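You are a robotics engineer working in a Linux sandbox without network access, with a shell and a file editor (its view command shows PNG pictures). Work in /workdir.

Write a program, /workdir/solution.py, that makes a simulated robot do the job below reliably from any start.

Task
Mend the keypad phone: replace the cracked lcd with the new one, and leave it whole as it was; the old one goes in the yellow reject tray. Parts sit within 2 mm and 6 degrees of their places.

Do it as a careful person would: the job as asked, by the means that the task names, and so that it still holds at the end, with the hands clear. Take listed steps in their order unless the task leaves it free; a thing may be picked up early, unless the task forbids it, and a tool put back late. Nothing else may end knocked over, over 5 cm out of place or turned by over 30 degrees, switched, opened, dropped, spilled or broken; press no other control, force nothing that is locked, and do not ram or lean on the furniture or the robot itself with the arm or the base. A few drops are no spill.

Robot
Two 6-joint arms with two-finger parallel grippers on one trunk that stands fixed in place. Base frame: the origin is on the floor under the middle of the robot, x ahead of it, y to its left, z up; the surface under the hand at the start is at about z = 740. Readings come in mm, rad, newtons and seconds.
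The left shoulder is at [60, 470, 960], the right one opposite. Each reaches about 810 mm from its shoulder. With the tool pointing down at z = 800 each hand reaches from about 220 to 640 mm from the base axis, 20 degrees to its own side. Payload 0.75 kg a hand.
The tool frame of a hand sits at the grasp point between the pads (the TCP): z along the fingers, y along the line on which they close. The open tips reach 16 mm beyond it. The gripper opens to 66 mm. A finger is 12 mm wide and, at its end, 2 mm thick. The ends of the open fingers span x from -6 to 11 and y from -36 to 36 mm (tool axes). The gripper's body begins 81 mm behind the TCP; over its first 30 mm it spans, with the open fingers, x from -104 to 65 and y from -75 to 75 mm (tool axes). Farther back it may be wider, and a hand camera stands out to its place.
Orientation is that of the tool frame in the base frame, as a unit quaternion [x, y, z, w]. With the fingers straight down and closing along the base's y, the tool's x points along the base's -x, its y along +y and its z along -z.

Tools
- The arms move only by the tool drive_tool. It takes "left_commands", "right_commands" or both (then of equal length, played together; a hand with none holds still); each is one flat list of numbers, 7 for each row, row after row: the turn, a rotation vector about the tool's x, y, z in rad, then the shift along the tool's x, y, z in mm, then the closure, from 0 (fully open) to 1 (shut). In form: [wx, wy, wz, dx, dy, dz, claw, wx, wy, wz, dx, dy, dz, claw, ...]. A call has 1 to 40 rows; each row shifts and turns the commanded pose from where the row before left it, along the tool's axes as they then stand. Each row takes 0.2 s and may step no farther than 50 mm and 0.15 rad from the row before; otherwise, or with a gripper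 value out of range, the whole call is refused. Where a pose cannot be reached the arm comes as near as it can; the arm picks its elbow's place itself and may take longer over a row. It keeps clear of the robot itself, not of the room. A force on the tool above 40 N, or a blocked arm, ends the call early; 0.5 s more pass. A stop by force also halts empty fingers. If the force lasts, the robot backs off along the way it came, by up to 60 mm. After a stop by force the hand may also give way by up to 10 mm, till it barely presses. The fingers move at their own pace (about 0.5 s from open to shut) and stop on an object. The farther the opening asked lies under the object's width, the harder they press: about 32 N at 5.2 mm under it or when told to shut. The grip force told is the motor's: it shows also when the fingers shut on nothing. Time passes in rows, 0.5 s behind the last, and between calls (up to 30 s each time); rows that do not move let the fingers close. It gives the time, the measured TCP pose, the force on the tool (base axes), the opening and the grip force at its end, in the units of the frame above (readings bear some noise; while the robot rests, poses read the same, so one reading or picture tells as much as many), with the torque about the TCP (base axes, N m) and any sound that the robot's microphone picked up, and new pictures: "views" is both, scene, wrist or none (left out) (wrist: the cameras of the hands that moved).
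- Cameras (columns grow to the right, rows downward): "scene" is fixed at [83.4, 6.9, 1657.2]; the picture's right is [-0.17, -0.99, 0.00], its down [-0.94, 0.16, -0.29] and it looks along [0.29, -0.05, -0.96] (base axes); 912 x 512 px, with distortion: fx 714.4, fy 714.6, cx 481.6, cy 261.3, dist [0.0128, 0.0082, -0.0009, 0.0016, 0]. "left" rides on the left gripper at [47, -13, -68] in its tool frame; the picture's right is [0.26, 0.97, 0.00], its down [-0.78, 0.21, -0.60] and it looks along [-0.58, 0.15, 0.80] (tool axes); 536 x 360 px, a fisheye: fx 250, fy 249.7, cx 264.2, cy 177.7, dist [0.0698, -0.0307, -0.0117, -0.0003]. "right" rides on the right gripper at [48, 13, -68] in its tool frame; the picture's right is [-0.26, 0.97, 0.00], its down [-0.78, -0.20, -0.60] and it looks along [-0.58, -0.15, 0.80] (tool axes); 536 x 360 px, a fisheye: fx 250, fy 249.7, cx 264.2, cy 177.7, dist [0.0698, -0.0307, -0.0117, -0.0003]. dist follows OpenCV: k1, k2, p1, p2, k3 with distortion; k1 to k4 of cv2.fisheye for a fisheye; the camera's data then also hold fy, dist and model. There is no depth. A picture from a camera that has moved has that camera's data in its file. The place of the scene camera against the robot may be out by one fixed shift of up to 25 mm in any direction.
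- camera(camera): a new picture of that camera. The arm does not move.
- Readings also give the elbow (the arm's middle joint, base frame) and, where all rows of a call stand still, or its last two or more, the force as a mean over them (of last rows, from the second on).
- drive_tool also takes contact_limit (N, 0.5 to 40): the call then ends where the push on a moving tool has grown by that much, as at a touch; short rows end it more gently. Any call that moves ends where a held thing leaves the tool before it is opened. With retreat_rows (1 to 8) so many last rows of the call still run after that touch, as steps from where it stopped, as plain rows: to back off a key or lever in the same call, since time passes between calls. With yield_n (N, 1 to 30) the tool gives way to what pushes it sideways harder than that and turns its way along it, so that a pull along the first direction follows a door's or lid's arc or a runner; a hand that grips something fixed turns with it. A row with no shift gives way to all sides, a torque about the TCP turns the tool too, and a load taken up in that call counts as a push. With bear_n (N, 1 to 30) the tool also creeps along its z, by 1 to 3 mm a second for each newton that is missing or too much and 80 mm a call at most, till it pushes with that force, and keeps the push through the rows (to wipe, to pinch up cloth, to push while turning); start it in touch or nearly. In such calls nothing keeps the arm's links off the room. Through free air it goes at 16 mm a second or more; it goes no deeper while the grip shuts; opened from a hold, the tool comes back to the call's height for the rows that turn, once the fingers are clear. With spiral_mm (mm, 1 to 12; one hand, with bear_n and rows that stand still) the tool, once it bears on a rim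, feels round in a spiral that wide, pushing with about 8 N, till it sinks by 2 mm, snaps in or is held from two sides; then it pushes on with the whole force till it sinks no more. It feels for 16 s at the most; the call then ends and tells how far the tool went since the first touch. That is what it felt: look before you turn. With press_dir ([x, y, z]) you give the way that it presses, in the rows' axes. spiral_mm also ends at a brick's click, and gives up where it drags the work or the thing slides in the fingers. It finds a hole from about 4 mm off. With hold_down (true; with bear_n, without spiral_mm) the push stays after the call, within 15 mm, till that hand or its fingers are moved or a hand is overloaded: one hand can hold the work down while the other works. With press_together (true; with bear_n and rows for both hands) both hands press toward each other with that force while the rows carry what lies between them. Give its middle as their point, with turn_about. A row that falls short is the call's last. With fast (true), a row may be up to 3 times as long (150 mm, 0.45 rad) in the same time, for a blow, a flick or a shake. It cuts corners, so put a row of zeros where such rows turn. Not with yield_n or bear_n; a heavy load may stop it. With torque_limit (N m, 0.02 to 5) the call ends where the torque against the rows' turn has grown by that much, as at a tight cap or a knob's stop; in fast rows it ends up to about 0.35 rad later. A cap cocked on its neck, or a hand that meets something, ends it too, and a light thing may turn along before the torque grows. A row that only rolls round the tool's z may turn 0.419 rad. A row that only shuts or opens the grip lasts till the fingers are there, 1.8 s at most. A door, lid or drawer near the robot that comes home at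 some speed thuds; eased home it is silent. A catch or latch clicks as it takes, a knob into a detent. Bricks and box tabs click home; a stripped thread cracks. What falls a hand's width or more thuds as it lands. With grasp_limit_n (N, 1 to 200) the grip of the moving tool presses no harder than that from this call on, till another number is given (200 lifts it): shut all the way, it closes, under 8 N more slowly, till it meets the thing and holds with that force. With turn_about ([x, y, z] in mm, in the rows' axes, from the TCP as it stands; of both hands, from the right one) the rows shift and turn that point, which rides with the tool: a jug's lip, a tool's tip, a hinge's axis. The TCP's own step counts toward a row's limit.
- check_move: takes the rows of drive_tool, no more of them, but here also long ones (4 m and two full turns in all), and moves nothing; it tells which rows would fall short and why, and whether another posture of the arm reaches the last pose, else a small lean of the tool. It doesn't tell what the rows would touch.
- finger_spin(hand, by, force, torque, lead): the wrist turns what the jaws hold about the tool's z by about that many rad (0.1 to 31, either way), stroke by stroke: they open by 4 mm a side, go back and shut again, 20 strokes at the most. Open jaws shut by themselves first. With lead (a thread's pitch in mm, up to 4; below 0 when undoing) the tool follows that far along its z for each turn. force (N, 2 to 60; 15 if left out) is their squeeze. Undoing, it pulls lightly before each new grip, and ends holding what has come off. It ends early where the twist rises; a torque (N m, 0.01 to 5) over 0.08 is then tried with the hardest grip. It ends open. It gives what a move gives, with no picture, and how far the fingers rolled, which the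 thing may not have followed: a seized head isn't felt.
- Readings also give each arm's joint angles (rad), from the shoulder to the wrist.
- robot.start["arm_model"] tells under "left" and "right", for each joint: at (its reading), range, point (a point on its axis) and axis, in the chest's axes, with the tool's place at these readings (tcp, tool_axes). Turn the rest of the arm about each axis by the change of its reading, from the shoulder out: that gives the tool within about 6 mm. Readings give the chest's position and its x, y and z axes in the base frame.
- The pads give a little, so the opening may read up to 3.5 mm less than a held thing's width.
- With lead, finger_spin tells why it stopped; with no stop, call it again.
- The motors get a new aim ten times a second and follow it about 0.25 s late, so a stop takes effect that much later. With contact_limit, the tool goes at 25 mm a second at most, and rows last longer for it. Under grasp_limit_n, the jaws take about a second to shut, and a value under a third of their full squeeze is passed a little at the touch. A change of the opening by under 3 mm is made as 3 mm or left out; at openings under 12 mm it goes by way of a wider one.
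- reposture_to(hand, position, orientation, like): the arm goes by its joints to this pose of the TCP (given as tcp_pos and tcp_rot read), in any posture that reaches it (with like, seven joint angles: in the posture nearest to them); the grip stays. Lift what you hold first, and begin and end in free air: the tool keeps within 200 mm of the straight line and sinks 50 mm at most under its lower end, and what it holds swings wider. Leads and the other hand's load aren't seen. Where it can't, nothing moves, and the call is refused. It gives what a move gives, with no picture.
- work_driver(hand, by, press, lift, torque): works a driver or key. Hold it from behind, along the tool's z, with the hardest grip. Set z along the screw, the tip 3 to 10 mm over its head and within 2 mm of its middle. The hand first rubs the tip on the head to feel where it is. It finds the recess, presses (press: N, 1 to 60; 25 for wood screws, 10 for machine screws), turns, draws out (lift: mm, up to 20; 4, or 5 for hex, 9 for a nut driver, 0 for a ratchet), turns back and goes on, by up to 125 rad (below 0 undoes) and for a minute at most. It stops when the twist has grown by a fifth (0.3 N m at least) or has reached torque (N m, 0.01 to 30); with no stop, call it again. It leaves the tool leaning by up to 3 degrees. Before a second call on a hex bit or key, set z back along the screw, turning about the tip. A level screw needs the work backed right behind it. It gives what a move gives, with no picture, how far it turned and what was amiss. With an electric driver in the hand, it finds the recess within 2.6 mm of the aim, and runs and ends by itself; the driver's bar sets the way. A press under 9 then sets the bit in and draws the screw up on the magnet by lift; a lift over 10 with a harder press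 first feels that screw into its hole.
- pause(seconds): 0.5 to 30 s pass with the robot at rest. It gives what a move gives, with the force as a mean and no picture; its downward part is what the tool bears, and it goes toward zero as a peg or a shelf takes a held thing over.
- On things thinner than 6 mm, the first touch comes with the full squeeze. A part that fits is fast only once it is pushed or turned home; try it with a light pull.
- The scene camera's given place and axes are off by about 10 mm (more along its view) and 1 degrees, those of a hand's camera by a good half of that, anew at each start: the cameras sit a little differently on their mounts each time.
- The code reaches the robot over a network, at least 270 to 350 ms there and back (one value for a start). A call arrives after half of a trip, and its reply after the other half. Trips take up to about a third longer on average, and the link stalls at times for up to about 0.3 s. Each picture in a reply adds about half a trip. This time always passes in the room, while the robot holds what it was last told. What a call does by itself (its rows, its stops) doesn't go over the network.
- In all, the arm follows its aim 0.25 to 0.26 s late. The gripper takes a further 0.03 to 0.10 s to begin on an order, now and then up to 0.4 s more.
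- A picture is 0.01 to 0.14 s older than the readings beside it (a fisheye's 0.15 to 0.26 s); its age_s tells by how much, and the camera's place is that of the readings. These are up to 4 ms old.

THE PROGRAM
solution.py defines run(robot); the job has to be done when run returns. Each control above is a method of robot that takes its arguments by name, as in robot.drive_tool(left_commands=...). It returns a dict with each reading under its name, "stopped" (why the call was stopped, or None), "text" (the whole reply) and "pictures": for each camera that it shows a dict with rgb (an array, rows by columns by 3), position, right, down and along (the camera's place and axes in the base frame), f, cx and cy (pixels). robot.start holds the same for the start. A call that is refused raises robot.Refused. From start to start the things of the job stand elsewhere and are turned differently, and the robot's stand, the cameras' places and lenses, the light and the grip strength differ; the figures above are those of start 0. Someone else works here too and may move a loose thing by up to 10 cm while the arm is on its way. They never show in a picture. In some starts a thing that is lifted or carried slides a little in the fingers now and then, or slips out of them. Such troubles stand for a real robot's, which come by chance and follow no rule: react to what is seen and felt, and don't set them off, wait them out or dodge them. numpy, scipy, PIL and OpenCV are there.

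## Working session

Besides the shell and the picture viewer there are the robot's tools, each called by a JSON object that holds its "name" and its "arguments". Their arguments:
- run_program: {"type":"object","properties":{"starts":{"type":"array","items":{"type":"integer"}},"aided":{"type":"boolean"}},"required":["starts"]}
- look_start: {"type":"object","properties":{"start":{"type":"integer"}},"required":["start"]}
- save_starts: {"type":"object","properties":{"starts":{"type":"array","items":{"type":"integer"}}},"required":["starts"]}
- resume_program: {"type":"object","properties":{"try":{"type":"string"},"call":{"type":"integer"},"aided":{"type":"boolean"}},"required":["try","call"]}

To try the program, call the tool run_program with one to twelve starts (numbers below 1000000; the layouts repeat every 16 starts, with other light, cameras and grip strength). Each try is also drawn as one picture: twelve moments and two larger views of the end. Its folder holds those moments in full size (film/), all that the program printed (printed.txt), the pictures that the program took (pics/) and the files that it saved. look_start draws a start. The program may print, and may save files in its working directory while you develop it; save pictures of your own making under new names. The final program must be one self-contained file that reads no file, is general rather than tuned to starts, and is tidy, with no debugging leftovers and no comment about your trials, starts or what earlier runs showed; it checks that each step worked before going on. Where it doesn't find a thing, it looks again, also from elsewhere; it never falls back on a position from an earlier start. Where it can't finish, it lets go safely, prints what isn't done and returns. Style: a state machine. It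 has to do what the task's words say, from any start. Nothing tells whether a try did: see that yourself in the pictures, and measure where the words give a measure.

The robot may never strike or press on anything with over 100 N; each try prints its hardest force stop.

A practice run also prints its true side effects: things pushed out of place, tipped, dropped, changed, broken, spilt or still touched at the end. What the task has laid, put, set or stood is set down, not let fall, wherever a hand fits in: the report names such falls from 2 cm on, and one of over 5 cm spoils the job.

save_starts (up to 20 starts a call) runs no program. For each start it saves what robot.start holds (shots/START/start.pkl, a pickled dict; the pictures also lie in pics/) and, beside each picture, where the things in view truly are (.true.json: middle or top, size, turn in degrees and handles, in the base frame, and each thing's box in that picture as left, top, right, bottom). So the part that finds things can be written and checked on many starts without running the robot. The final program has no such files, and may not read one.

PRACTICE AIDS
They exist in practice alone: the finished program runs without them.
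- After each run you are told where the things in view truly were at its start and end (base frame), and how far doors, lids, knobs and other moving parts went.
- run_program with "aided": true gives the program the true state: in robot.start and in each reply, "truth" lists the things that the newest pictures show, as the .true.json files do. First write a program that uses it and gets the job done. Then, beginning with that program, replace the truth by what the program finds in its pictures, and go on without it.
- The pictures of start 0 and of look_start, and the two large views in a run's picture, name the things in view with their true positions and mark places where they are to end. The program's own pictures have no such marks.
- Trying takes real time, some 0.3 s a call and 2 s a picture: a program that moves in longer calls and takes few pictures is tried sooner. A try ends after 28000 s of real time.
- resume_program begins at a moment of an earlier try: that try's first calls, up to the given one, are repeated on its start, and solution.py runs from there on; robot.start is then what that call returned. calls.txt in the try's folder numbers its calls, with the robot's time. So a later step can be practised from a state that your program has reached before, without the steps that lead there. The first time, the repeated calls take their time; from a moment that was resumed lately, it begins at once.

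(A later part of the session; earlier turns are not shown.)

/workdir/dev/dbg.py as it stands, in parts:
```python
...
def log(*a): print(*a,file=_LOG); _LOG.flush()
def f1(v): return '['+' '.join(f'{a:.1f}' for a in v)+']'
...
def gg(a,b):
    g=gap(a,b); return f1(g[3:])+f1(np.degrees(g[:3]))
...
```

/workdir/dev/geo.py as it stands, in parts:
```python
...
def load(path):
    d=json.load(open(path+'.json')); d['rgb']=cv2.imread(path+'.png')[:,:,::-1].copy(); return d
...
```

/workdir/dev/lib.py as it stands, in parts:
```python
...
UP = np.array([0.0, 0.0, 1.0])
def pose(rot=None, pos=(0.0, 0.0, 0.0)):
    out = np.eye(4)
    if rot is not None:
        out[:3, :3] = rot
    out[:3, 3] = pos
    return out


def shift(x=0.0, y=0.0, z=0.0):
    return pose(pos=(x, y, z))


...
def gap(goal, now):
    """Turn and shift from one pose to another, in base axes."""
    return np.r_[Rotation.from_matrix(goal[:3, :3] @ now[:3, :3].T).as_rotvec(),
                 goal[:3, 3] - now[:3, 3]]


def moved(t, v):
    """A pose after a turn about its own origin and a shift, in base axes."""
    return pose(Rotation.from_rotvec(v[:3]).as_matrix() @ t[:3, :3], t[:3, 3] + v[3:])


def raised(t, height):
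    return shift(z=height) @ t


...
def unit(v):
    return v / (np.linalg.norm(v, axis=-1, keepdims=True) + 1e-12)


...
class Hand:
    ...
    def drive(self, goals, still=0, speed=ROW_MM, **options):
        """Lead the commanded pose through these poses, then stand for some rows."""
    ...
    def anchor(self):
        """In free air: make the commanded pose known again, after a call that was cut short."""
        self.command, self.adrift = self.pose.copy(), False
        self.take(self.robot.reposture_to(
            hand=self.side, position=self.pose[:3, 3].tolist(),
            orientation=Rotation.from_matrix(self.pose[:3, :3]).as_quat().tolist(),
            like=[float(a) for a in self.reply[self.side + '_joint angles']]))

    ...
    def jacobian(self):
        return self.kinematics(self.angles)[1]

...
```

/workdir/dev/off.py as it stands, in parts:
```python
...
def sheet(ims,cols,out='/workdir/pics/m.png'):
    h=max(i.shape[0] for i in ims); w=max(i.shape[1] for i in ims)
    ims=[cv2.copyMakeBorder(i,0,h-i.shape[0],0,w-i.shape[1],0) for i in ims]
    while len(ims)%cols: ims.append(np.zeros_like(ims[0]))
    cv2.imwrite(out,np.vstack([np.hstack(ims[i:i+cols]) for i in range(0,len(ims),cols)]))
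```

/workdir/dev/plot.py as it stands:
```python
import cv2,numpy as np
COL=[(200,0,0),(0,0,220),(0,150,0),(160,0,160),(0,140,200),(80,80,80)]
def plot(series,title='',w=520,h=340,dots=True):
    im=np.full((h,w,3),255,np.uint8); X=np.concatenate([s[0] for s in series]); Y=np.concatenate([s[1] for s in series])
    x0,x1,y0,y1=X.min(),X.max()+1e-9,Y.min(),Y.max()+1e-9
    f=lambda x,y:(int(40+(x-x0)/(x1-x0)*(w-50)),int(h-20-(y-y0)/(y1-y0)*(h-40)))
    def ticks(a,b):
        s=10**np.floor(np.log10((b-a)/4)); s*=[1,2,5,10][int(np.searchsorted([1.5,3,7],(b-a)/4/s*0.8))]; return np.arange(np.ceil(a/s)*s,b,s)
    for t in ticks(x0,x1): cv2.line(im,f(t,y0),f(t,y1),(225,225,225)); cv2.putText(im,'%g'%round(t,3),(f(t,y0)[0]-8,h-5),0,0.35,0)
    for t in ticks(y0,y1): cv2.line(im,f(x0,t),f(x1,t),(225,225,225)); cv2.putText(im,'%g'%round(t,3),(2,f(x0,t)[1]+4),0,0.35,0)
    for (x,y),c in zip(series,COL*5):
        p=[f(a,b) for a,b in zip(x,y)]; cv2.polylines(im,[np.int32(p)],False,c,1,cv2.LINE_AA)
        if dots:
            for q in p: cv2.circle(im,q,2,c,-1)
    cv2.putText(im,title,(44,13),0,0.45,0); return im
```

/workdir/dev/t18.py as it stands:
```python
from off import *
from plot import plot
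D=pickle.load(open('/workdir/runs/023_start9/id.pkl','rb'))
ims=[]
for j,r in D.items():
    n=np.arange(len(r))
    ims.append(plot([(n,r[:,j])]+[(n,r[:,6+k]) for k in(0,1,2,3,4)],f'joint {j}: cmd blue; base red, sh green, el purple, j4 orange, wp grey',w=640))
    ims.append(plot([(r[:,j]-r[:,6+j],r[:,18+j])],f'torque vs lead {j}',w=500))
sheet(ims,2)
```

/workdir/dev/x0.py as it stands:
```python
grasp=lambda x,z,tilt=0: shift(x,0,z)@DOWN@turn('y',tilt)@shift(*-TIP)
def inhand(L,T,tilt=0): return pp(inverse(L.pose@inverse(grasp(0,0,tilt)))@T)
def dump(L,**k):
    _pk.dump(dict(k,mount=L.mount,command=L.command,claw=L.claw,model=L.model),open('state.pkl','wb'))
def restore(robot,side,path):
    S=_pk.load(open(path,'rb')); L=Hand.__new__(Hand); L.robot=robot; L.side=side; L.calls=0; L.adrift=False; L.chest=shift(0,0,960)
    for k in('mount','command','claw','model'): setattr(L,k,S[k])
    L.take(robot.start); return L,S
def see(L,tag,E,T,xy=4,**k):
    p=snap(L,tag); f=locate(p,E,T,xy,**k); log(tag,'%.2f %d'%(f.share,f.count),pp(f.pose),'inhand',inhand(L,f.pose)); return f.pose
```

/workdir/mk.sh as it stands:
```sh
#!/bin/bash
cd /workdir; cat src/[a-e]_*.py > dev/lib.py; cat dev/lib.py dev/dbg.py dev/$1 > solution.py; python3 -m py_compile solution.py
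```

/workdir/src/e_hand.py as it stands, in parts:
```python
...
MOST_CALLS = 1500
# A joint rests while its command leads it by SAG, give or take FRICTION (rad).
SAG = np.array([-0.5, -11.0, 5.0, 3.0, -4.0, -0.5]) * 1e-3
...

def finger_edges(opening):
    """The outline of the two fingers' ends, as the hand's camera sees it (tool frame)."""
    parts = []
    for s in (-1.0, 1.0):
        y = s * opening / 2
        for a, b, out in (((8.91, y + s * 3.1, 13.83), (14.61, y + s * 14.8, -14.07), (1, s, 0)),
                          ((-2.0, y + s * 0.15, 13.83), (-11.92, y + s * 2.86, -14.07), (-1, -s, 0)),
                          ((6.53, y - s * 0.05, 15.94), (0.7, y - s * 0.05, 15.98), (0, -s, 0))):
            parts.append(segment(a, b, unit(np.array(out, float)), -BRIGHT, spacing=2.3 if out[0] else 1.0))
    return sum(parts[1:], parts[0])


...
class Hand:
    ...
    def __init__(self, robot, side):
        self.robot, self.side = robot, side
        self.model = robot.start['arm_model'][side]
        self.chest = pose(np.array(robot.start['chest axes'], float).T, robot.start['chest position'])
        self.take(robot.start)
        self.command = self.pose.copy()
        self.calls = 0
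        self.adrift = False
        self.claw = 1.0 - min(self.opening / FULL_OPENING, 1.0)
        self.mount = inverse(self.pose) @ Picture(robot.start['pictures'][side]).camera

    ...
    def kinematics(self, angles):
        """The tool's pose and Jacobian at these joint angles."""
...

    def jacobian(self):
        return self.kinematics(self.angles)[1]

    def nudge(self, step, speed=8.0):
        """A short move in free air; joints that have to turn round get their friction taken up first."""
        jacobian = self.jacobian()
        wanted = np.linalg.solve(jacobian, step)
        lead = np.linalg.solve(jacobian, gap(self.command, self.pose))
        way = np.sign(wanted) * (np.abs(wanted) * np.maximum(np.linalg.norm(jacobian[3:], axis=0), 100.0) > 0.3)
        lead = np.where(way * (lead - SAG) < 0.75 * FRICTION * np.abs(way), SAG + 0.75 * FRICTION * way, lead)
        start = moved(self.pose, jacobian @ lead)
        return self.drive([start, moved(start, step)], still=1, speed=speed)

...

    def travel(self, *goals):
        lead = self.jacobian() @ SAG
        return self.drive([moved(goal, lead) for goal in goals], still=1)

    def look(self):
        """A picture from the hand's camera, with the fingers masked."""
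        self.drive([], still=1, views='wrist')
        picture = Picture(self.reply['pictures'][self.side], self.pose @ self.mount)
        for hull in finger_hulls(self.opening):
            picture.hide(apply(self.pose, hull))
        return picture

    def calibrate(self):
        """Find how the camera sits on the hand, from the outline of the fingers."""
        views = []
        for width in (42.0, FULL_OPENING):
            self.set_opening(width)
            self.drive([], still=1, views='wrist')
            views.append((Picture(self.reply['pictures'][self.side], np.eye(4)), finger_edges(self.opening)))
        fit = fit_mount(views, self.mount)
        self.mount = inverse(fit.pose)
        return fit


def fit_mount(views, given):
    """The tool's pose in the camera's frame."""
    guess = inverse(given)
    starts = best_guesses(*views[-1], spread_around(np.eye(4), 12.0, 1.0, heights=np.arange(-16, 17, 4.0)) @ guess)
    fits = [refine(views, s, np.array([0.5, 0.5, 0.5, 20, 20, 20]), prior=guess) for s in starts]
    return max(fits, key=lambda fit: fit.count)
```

View /workdir/pics/m.png

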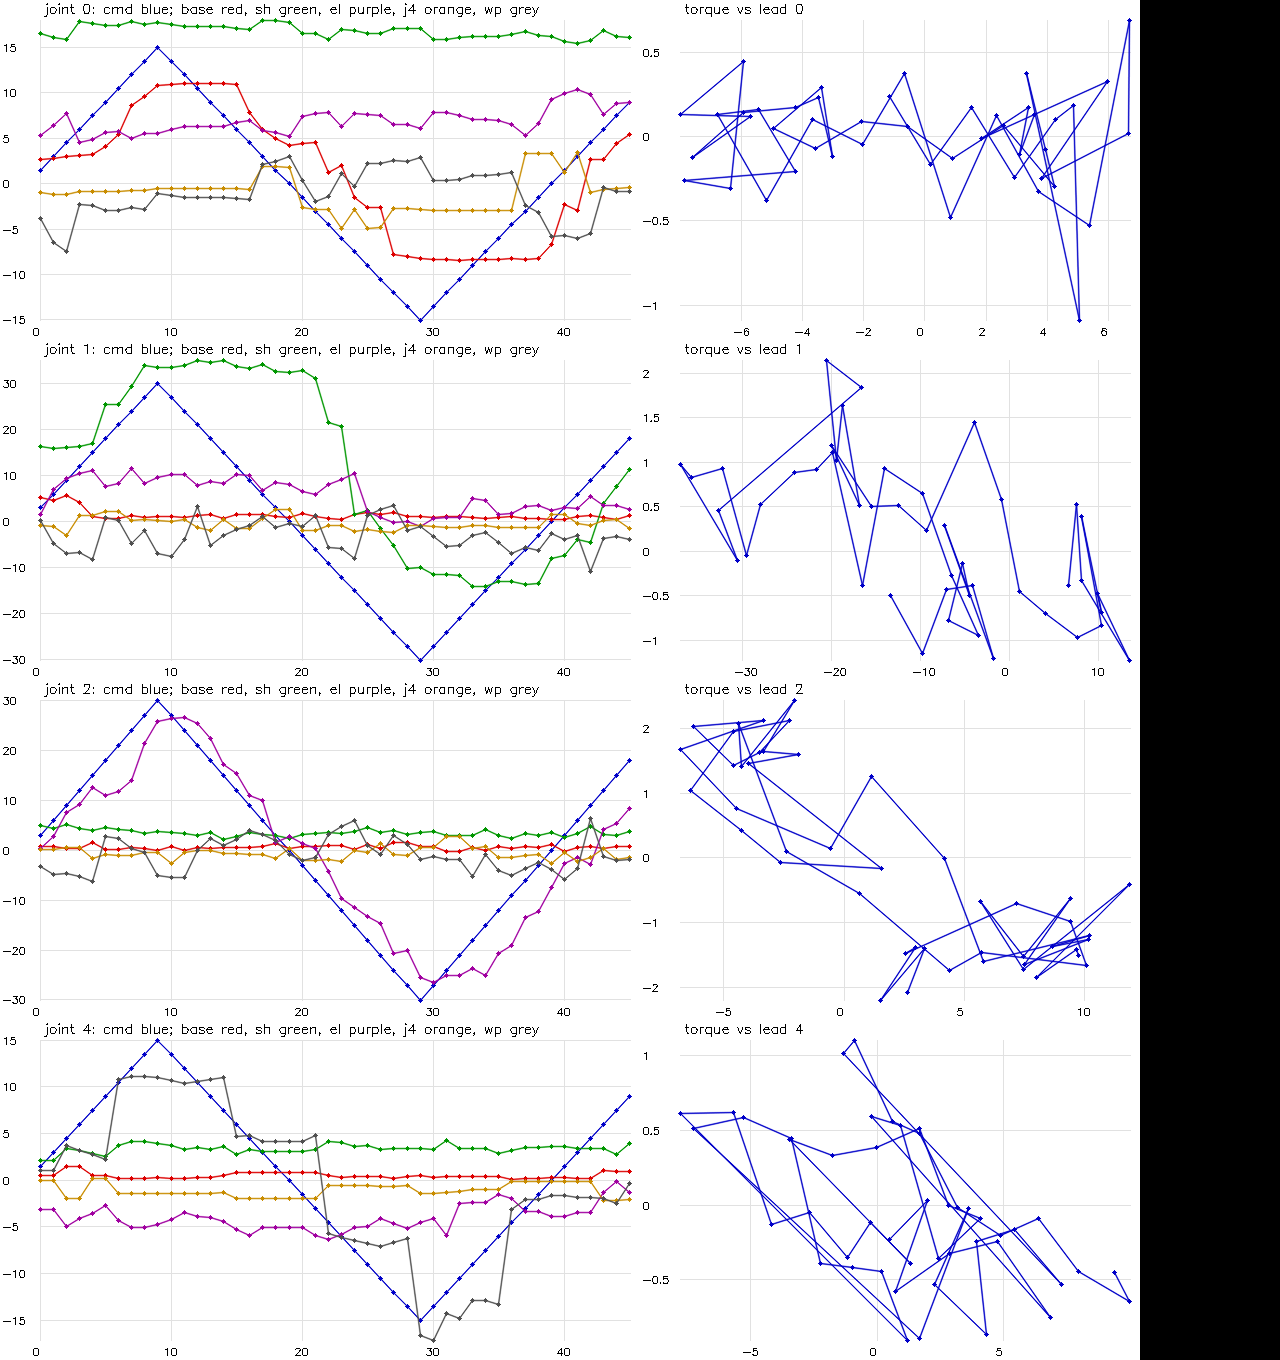

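View /workdir/runs/023_start9/film.png

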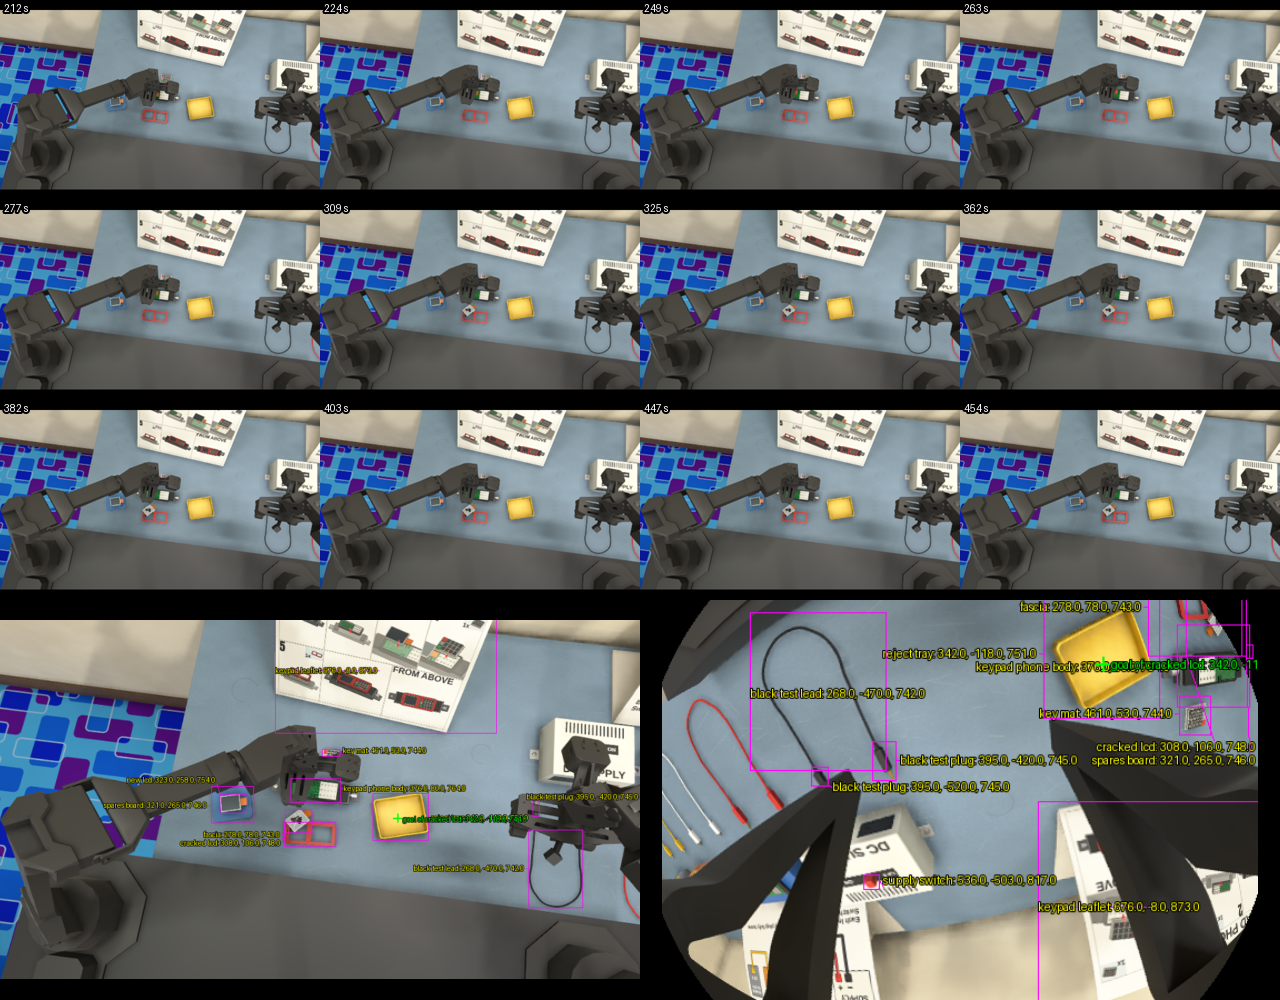

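```bash
cd /workdir/dev; sed -i 's/r\[:,6+k\]/r[:,12+k]/; s/r\[:,6+j\]/r[:,12+j]/' t18.py; python3 t18.py
```

```text
(no output)
```

View /workdir/pics/m.png

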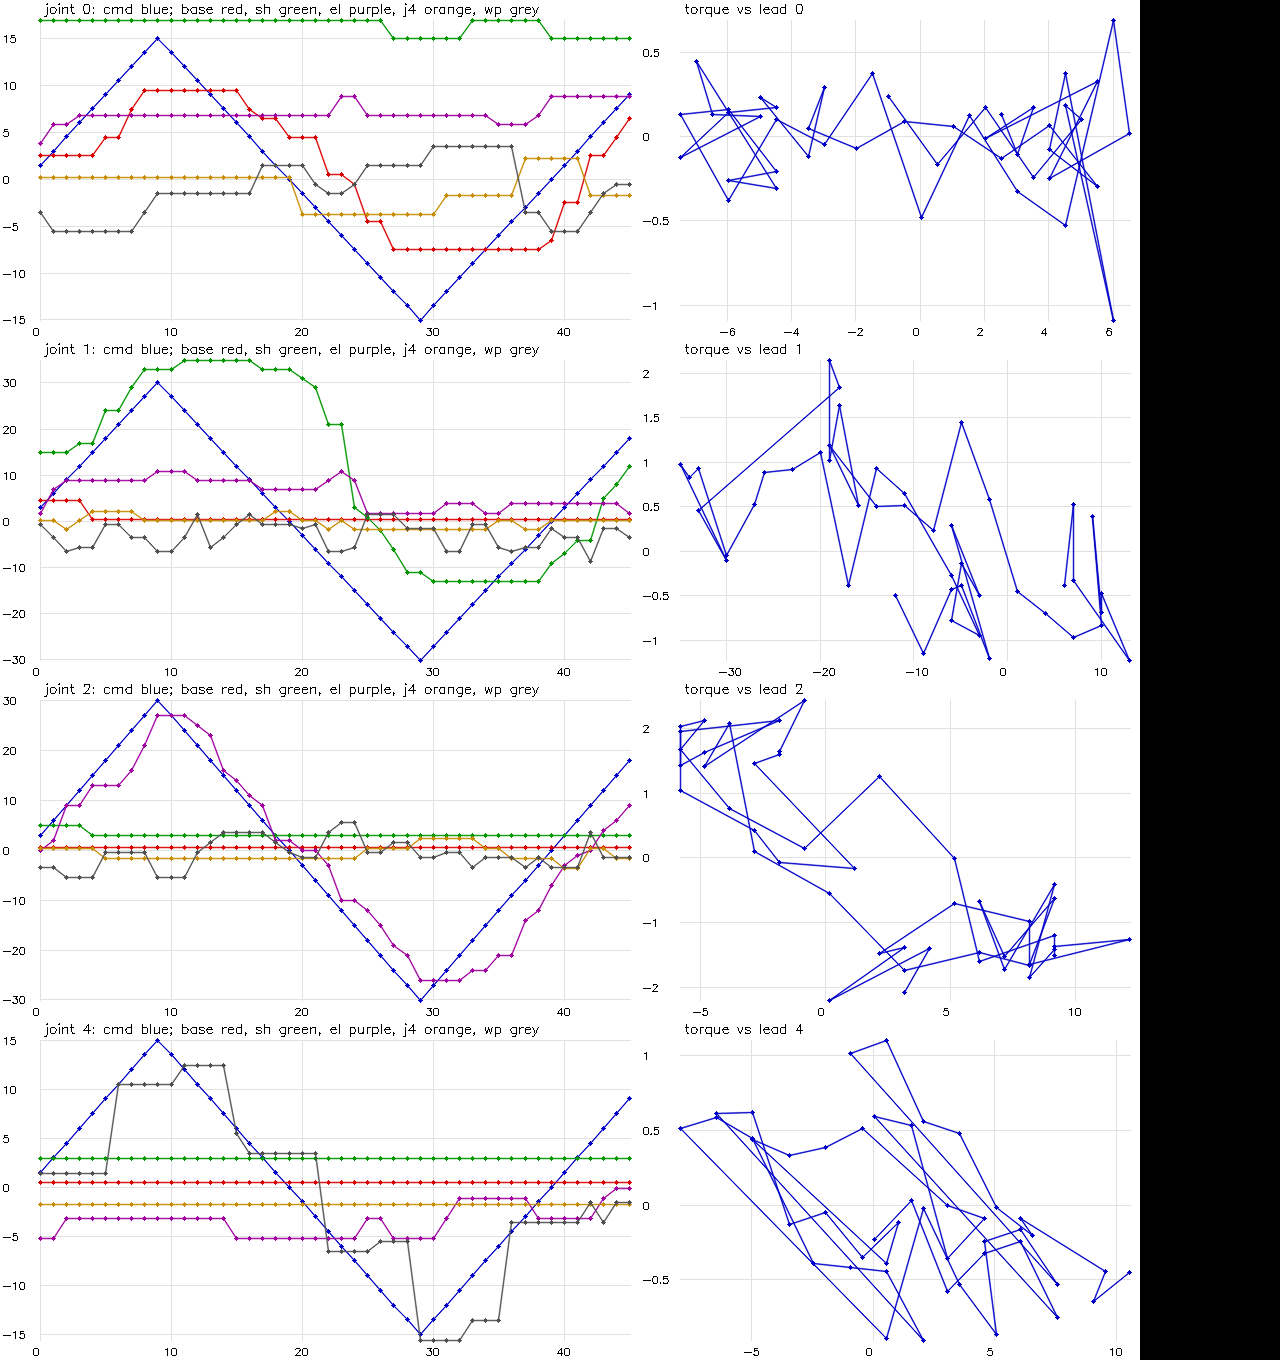

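```bash
cd /workdir/dev; ls ../runs/*/id.pkl; cat > t19.py <<'E'
from off import *
from plot import plot
import glob
for f in glob.glob('/workdir/runs/*/id.pkl'):
    D=pickle.load(open(f,'rb'))
    if isinstance(D,dict) and ('plain','tan') in D: break
print(f)
ims=[plot([(r[:,0],r[:,0])]+[(r[:,0],r[:,k]) for k in(1,2,3)],str(n)+' tan red, rad green, down purple',w=420,h=280) for n,r in D.items()]
sheet(ims,3)
E
python3 t19.py
```

```text
../runs/008_start9/id.pkl
../runs/016_start9/id.pkl
../runs/023_start9/id.pkl
/workdir/runs/016_start9/id.pkl
```

View /workdir/pics/m.png

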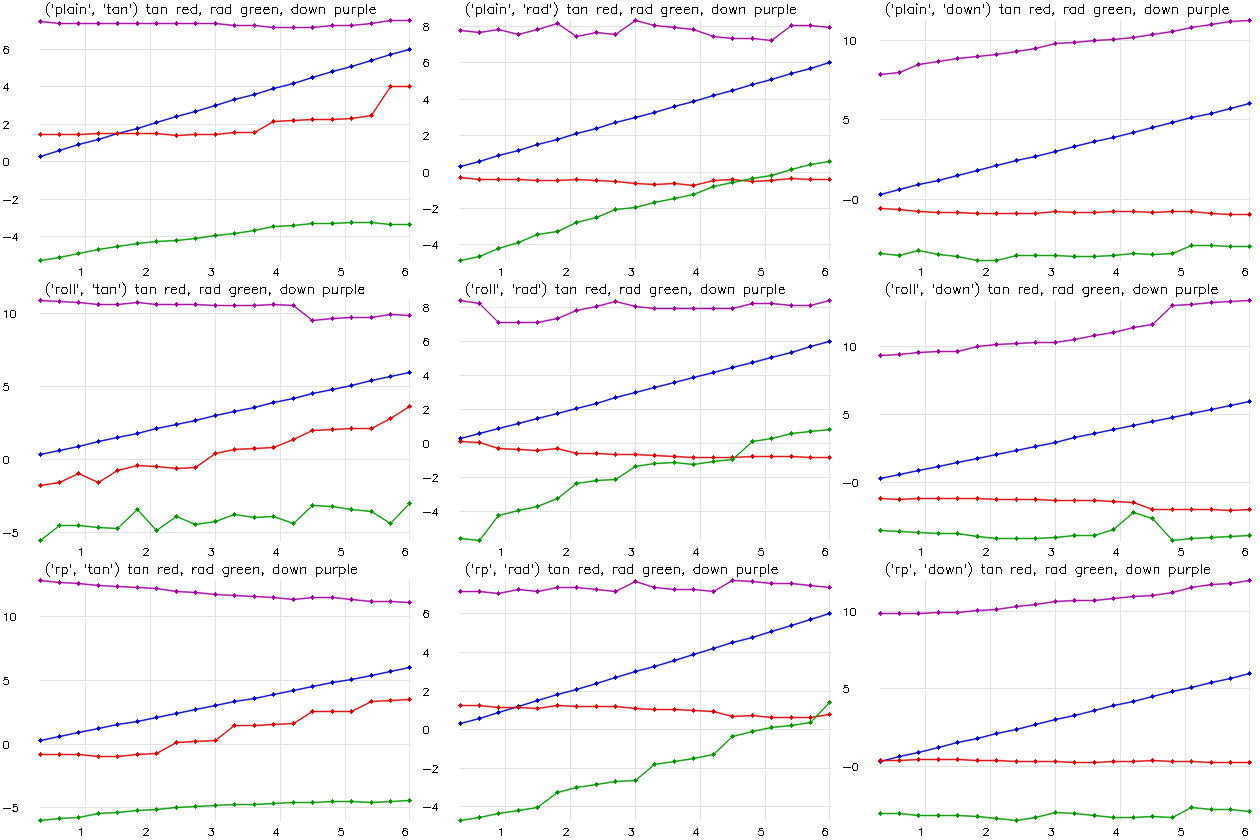

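```bash
cd /workdir; cat > dev/e18b.py <<'E'
def run(robot):
    L,S=restore(robot,'left','/workdir/runs/011_start9/state.pkl'); W=S['W']; L.anchor()
    C=W@grasp(0,60); rng=np.random.default_rng(0)
    J=L.jacobian(); tan=unit(J[3:,0]); rad=np.array([tan[1],-tan[0],0]); B=np.array([tan,rad,UP])
    L.drive([C],still=1)
    for hop,speed in((20,30),(20,10),(20,4),(12,2),(8,8)):
        res=[]
        for i in range(7):
            T=shift(*rng.uniform(-3,3,3))@C
            L.drive([raised(T,hop)],speed=30) if False else None
            n=int(np.ceil(hop/speed))
            L.drive([raised(T,hop),raised(T,hop)]+[raised(T,hop*(1-(k+1)/n)) for k in range(n)],still=1)
            g=gap(L.pose,T); res.append(np.r_[B@g[3:],np.degrees(B@g[:3])])
        res=np.array(res); log(hop,speed,'mean',f1(res.mean(0)),'sd',np.round(res.std(0),2)); log('   ',' '.join(f1(r[:3]) for r in res))
        for step,sp in((1.5,0.5),(1.0,1.0)):
            L.drive([raised(T,hop),raised(T,hop)]+[raised(T,hop*(1-(k+1)/n)) for k in range(n)],still=1)
            P=L.pose; out=[]
            for i in range(8):
                L.drive([raised(L.command,-step)],speed=sp+1e-6,still=0); out.append(f1(B@gap(L.pose,P)[3:]))
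            log('   slow',step,sp,' '.join(out))
E
cat dev/x0.py dev/e18b.py > dev/e18.py; ./mk.sh e18.py
```

```text
(no output)
```

{"name": "resume_program", "arguments": {"try": "011_start9", "call": 55}}

```text
start 9: the program ran to its end; ended at 295 s after 127 calls; force stops 0; side effects: none; picture: runs/024_start9/film.png
truly, at the start (base frame, mm): key mat middle [376.0, 53.0, 772.0], turned -90.0 degrees; keypad phone body middle [376.0, 80.0, 764.0], turned -90.0 degrees; new lcd middle [323.0, 258.0, 754.0], turned -74.0 degrees; fascia middle [376.0, 80.0, 770.0], turned -90.0 degrees; cracked lcd middle [376.0, 100.0, 770.0], turned -90.0 degrees; yellow reject tray top [342.0, -118.0, 744.0], turned -74.0 degrees; reject tray middle [342.0, -118.0, 751.0], turned -74.0 degrees; spares board middle [321.0, 265.0, 746.0], turned -74.0 degrees; keypad leaflet middle [676.0, -8.0, 873.0], turned -96.0 degrees; black test plug middle [395.0, -420.0, 745.0], turned -90.0 degrees
truly, at the end (base frame, mm): key mat middle [376.0, 53.0, 772.0], turned -90.0 degrees; keypad phone body middle [376.0, 80.0, 764.0], turned -90.0 degrees; new lcd middle [323.0, 258.0, 754.0], turned -74.0 degrees; fascia middle [281.0, 78.0, 743.0], turned -90.0 degrees; cracked lcd middle [376.0, 100.0, 770.0], turned -90.0 degrees; yellow reject tray top [342.0, -118.0, 744.0], turned -74.0 degrees; spares board middle [321.0, 265.0, 746.0], turned -74.0 degrees; reject tray middle [342.0, -118.0, 751.0], turned -74.0 degrees; black test plug middle [395.0, -420.0, 745.0], turned -90.0 degrees; keypad leaflet middle [676.0, -8.0, 873.0], turned -96.0 degrees; black test lead middle [268.0, -470.0, 742.0]; black test plug middle [395.0, -520.0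, 745.0], turned -90.0 degrees; supply switch middle [536.0, -503.0, 817.0], slid to 0.0 (shut 0.0, open 14.0)
truly, parts that move: supply switch slides from 0 (shut) to 14 (open) mm: 0 at the start, 0 to 0 on the way, 0 at the end
```

```bash
cd /workdir; cat runs/024_start9/log.txt
```

```text
20 30 mean [-0.7 1.6 -3.9 -0.7 0.2 0.2] sd [1.43 0.5  1.81 0.23 0.04 0.09]
    [-0.5 0.7 -3.1] [-1.3 2.1 -6.0] [1.4 1.6 -2.4] [1.3 1.5 -2.9] [-2.0 1.9 -3.8] [-1.9 2.1 -7.1] [-2.3 1.1 -1.8]
   slow 1.5 0.5 [0.1 0.2 -2.9] [0.1 0.6 -3.5] [-0.0 0.6 -4.8] [0.4 0.5 -6.0] [0.5 1.6 -8.5] [0.4 1.6 -9.8] [0.6 2.6 -12.5] [0.8 2.5 -14.3]
   slow 1.0 1.0 [0.0 0.0 -0.3] [-0.1 -0.3 -0.6] [0.2 -0.2 -2.2] [0.3 -0.3 -3.4] [0.3 -0.2 -3.7] [0.0 0.3 -5.0] [0.2 0.4 -5.9] [0.2 0.3 -6.4]
20 10 mean [-0.7 0.5 -3.9 -0.6 0.1 0.2] sd [0.66 0.48 1.12 0.14 0.04 0.06]
    [-1.2 0.2 -2.5] [0.0 0.3 -3.1] [-0.1 0.2 -3.5] [-1.9 0.4 -3.2] [-0.6 0.9 -5.2] [-0.1 1.5 -5.9] [-1.0 -0.1 -3.8]
   slow 1.5 0.5 [0.1 -0.1 -0.4] [-0.1 0.7 -2.3] [0.1 0.8 -3.6] [0.3 0.5 -6.1] [0.2 0.4 -6.9] [0.1 0.3 -8.4] [0.1 0.8 -10.5] [0.1 0.5 -11.3]
   slow 1.0 1.0 [-0.0 -0.1 -0.3] [-0.2 -0.1 -0.5] [-0.1 -0.3 -0.9] [-0.0 -0.4 -3.1] [0.0 0.4 -4.3] [0.1 0.8 -6.2] [0.0 0.3 -6.2] [-0.2 0.5 -8.4]
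20 4 mean [-0.3 0.2 -4.3 -0.6 -0.0 0.1] sd [0.77 0.56 1.39 0.14 0.04 0.06]
    [-0.4 0.7 -6.2] [0.5 0.6 -5.1] [-0.9 -0.1 -3.5] [-0.1 0.0 -2.9] [-1.5 -0.8 -2.9] [1.0 -0.2 -3.4] [-0.7 0.9 -6.2]
   slow 1.5 0.5 [-0.0 -0.3 -0.5] [0.1 1.3 -3.4] [0.2 0.9 -4.5] [0.3 0.6 -6.3] [0.2 0.5 -8.0] [0.4 1.0 -10.2] [0.4 0.9 -10.5] [0.4 1.0 -11.2]
   slow 1.0 1.0 [0.0 0.1 -0.2] [0.4 0.1 -0.6] [0.1 0.1 -1.6] [0.3 0.5 -2.7] [0.3 -0.0 -3.0] [0.4 -0.5 -4.4] [0.1 -0.7 -5.6] [0.3 -0.5 -6.7]
12 2 mean [0.1 0.9 -8.7 -1.2 -0.0 0.1] sd [0.97 0.79 2.62 0.28 0.05 0.04]
    [1.0 2.1 -11.4] [1.1 1.1 -10.7] [-0.5 1.1 -10.9] [1.0 1.2 -9.3] [-0.4 1.1 -8.8] [0.0 0.4 -4.0] [-1.7 -0.7 -5.6]
   slow 1.5 0.5 [0.0 -0.2 -0.4] [0.0 0.4 -1.4] [0.1 0.6 -2.0] [0.0 0.3 -3.1] [0.3 0.3 -3.9] [0.2 -0.2 -5.9] [0.2 -0.6 -7.5] [0.0 -0.4 -9.0]
   slow 1.0 1.0 [-0.0 -0.4 0.0] [-0.2 -1.0 -0.1] [-0.3 -1.3 -0.2] [-0.1 -1.4 -0.8] [-0.1 -1.3 -1.0] [-0.3 -1.3 -1.8] [-0.3 -1.1 -2.0] [-0.3 -1.7 -2.3]
8 8 mean [-1.6 2.1 -9.8 -1.4 -0.0 0.1] sd [1.1  0.69 3.   0.22 0.04 0.06]
    [-1.3 1.8 -12.0] [-1.2 3.2 -6.6] [-0.5 0.9 -7.7] [-1.0 2.6 -13.2] [-3.9 1.7 -14.1] [-2.4 2.5 -6.3] [-1.0 1.9 -8.7]
   slow 1.5 0.5 [-0.1 0.1 -0.1] [-0.0 -0.3 -0.3] [-0.1 -0.6 -0.4] [-0.1 -1.6 -0.9] [-0.2 -2.1 -2.0] [-0.2 -2.3 -4.0] [-0.2 -2.5 -4.7] [-0.2 -2.4 -6.5]
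   slow 1.0 1.0 [0.1 -0.8 0.0] [-0.1 -1.4 0.4] [-0.1 -2.0 0.4] [-0.3 -2.3 0.2] [-0.4 -2.9 0.1] [-0.4 -3.0 0.0] [-0.3 -3.4 -0.1] [-0.3 -3.9 -0.2]
```

```bash
cd /workdir/dev; cat > t18.py <<'E'
from off import *
from plot import plot
D=pickle.load(open('/workdir/runs/023_start9/id.pkl','rb'))
ims=[]
for j,r in D.items():
    n=np.arange(len(r))
    ims.append(plot([(n,r[:,j])]+[(n,r[:,12+k]) for k in(0,1,2,3,4)],f'joint {j}: cmd blue; base red, sh green, el purple, j4 orange, wp grey',w=640,h=300))
    ims.append(plot([(n,r[:,23])]+[(n,r[:,18+k]) for k in(0,1,2,3,4)],f'torques',w=640,h=300))
sheet(ims,2)
E
python3 t18.py
```

```text
(no output)
```

View /workdir/pics/m.png

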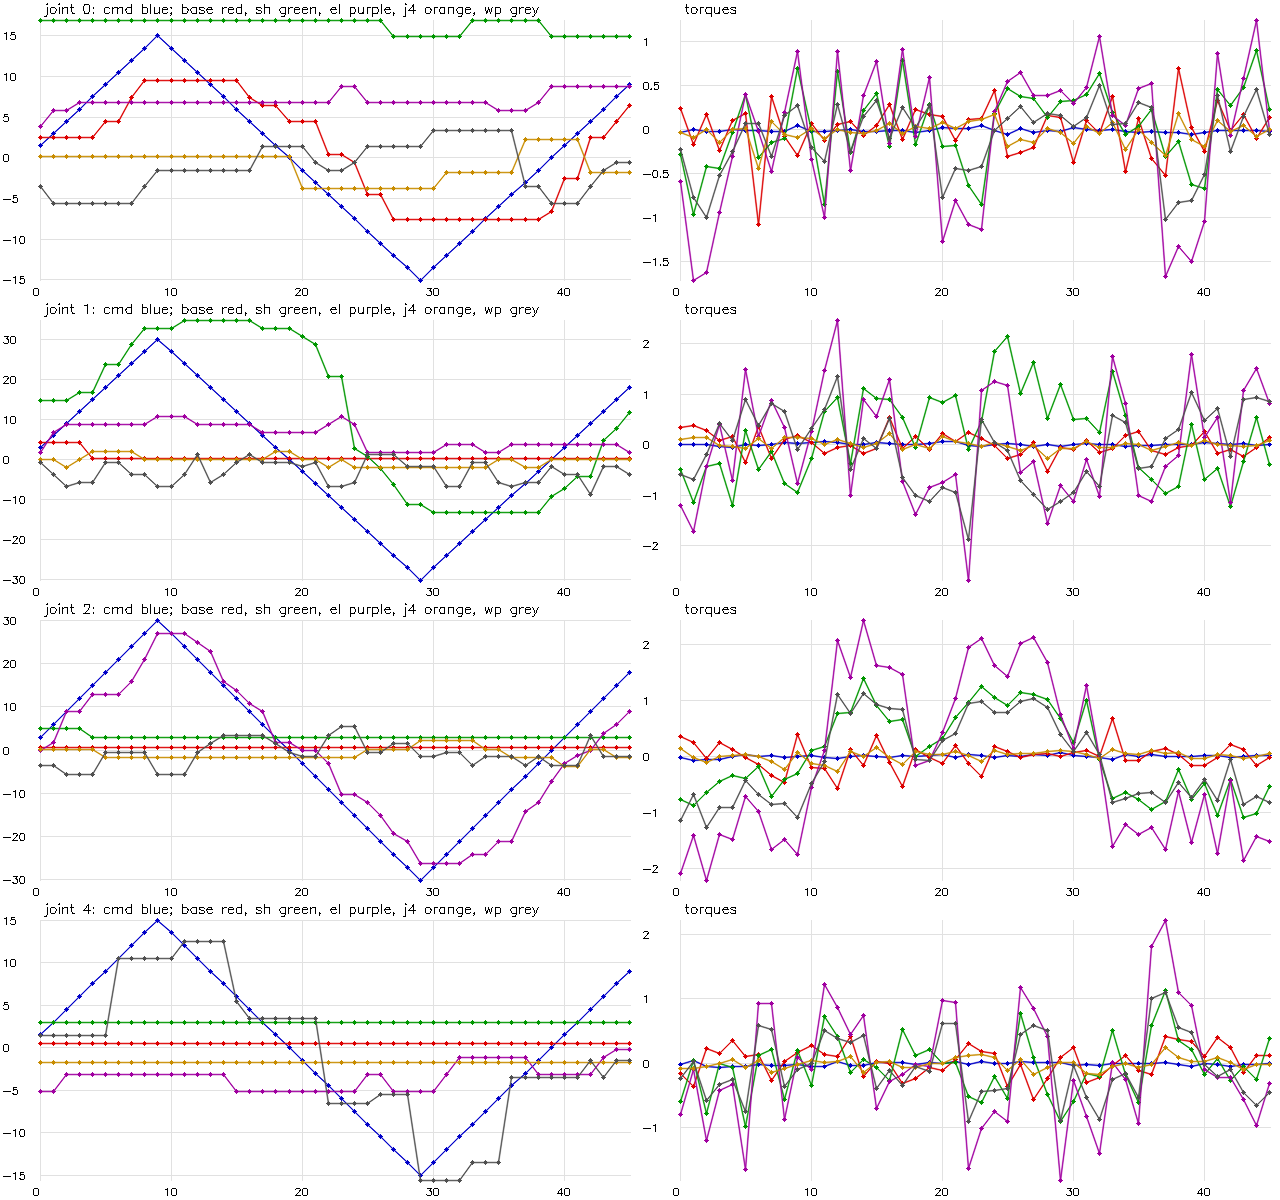

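```bash
cd /workdir; python3 - <<'E'
s=open('src/e_hand.py').read()
a=s.index("    def nudge(self"); b=s.index("    def look(self")
new='''    def travel(self, *goals):
        """A long move. It ends some millimetres off, and up to 15 mm low unless it ends downward."""
        return self.drive([moved(goal, self.trail) for goal in goals], still=1)

    def land(self, goal):
        """Come down on a pose from above, and note how the arm trails and feels when it sinks freely."""
        aim = moved(goal, self.trail)
        done = self.drive([raised(aim, 24.0), raised(aim, 12.0), aim], still=1)
        if done:
            self.trail, self.weight = gap(self.command, self.pose), self.wrench[5]
        return done

    def sink(self, goal, across=1.5, margin=0.6):
        """Creep down onto a pose, but not the last bit while beside it; False where something is in the way."""
        for count in range(30):
            miss = gap(goal, self.pose)
            left, off = -miss[5], np.hypot(miss[3], miss[4])
            beside = off > across + 0.05 * max(count - 8, 0)
            if left < margin and not beside:
                return True
            step = 0.5 * miss
            step[:3] -= np.clip(step[:3], -0.003, 0.003)
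            step[3:5] *= max(1.0 - 0.4 / (off + 1e-6), 0.0)
            step[5] = 0.0 if beside and left < 3.0 else -np.clip(0.4 * left, 0.7, 5.0)
            if not self.drive([moved(self.command, step)], still=1) or self.load() > 4.5:
                return False
        return False

    def load(self):
        """How hard something holds the hand up (N)."""
        return self.wrench[5] - self.weight

    def touch_down(self, most):
        """Go on down till something bears the hand; tell whether it did within so many mm."""
        lowest = self.pose[2, 3] - most
        for _ in range(int(most) + 8):
            if self.load() > 3.5:
                return True
            if self.pose[2, 3] < lowest or not self.drive([raised(self.command, -1.5)], still=1):
                break
        return False

    def slackened(self, share):
        """The command that holds the hand where it is, with this share of the shoulder's friction turned round."""
        jacobian = self.kinematics(self.angles)[1]
        return moved(self.pose, self.trail + jacobian[:, 1] * share * SHOULDER_PLAY * np.sign(jacobian[5, 1]))

    def ease(self):
        """Stop pressing on things."""
        self.drive([self.slackened(0.4)], still=1)

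    def lift(self, height, speed=8.0):
        """Straight up. The shoulder has to turn round first, or the wrist would swing the fingers aside."""
        start = self.slackened(1.0)
        return self.drive([start, raised(start, height)], still=1, speed=speed)

'''
s=s[:a]+new+s[b:]
a=s.index("# A joint rests"); b=s.index("def finger_edges")
s=s[:a]+"SHOULDER_PLAY = 0.025                     # rad of command that friction takes when the shoulder turns round\n\n\n"+s[b:]
s=s.replace("        self.adrift = False\n","        self.adrift = False\n        self.trail, self.weight = np.r_[np.zeros(5), 4.0], 2.0\n")
s=s.replace('''    def jacobian(self):
        return self.kinematics(self.angles)[1]

''','')
open('src/e_hand.py','w').write(s)
s=open('dev/x0.py').read()
s=s.replace("L.adrift=False;","L.adrift=False; L.trail=np.r_[np.zeros(5),4.0]; L.weight=2.0;")
open('dev/x0.py','w').write(s)
E
cat > dev/e19b.py <<'E'
def run(robot):
    L,S=restore(robot,'left','/workdir/runs/011_start9/state.pkl'); W=S['W']; L.anchor()
    rng=np.random.default_rng(0); hist=[]
    d0=L.drive
    def d(*a,**k):
        r=d0(*a,**k); hist.append((L.pose,L.wrench[5])); return r
    L.drive=d
    for i in range(14):
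        G=shift(rng.uniform(-100,30),rng.uniform(-30,150),0)@W@grasp(0,25,rng.choice([0,-8]))
        L.travel(raised(L.pose,30),raised(G,50)); L.land(raised(G,20)); a=gap(G,L.pose)
        hist.clear(); L.land(raised(G,9)); ok=L.sink(G)
        log(i,'first',f1(a[3:]),ok,len(hist),gg(G,L.pose),'trail',f1(L.trail[3:]),'w',L.weight,'Fz',f1([h[1] for h in hist]))
        log('     ',' '.join(f1(gap(h[0],G)[3:]) for h in hist))
        P=L.pose; L.ease(); e=gg(L.pose,P); L.lift(3); a=gg(L.pose,P); L.drive([raised(L.command,10)],still=1); log('      ease',e,'lift3',a,'+10',gg(L.pose,P))
E
cat dev/x0.py dev/e19b.py > dev/e19.py; ./mk.sh e19.py
```

```text
(no output)
```

{"name": "resume_program", "arguments": {"try": "011_start9", "call": 55}}

```text
start 9: the program ran to its end; ended at 324 s after 161 calls; force stops 0; side effects: none; picture: runs/025_start9/film.png
truly, at the start (base frame, mm): key mat middle [376.0, 53.0, 772.0], turned -90.0 degrees; keypad phone body middle [376.0, 80.0, 764.0], turned -90.0 degrees; new lcd middle [323.0, 258.0, 754.0], turned -74.0 degrees; fascia middle [376.0, 80.0, 770.0], turned -90.0 degrees; cracked lcd middle [376.0, 100.0, 770.0], turned -90.0 degrees; yellow reject tray top [342.0, -118.0, 744.0], turned -74.0 degrees; reject tray middle [342.0, -118.0, 751.0], turned -74.0 degrees; spares board middle [321.0, 265.0, 746.0], turned -74.0 degrees; keypad leaflet middle [676.0, -8.0, 873.0], turned -96.0 degrees; black test plug middle [395.0, -420.0, 745.0], turned -90.0 degrees
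truly, at the end (base frame, mm): key mat middle [376.0, 53.0, 772.0], turned -90.0 degrees; keypad phone body middle [376.0, 80.0, 764.0], turned -90.0 degrees; new lcd middle [323.0, 258.0, 754.0], turned -74.0 degrees; fascia middle [281.0, 78.0, 743.0], turned -90.0 degrees; cracked lcd middle [376.0, 100.0, 770.0], turned -90.0 degrees; yellow reject tray top [342.0, -118.0, 744.0], turned -74.0 degrees; spares board middle [321.0, 265.0, 746.0], turned -74.0 degrees; reject tray middle [342.0, -118.0, 751.0], turned -74.0 degrees; black test plug middle [395.0, -420.0, 745.0], turned -90.0 degrees; black test lead middle [268.0, -470.0, 742.0]; keypad leaflet middle [676.0, -8.0, 873.0], turned -96.0 degrees; black test plug middle [395.0, -520.0, 745.0], turned -90.0 degrees; supply switch middle [536.0, -503.0, 817.0], slid to 0.0 (shut 0.0, open 14.0)
truly, parts that move: supply switch slides from 0 (shut) to 14 (open) mm: 0 at the start, 0 to 0 on the way, 0 at the end
```

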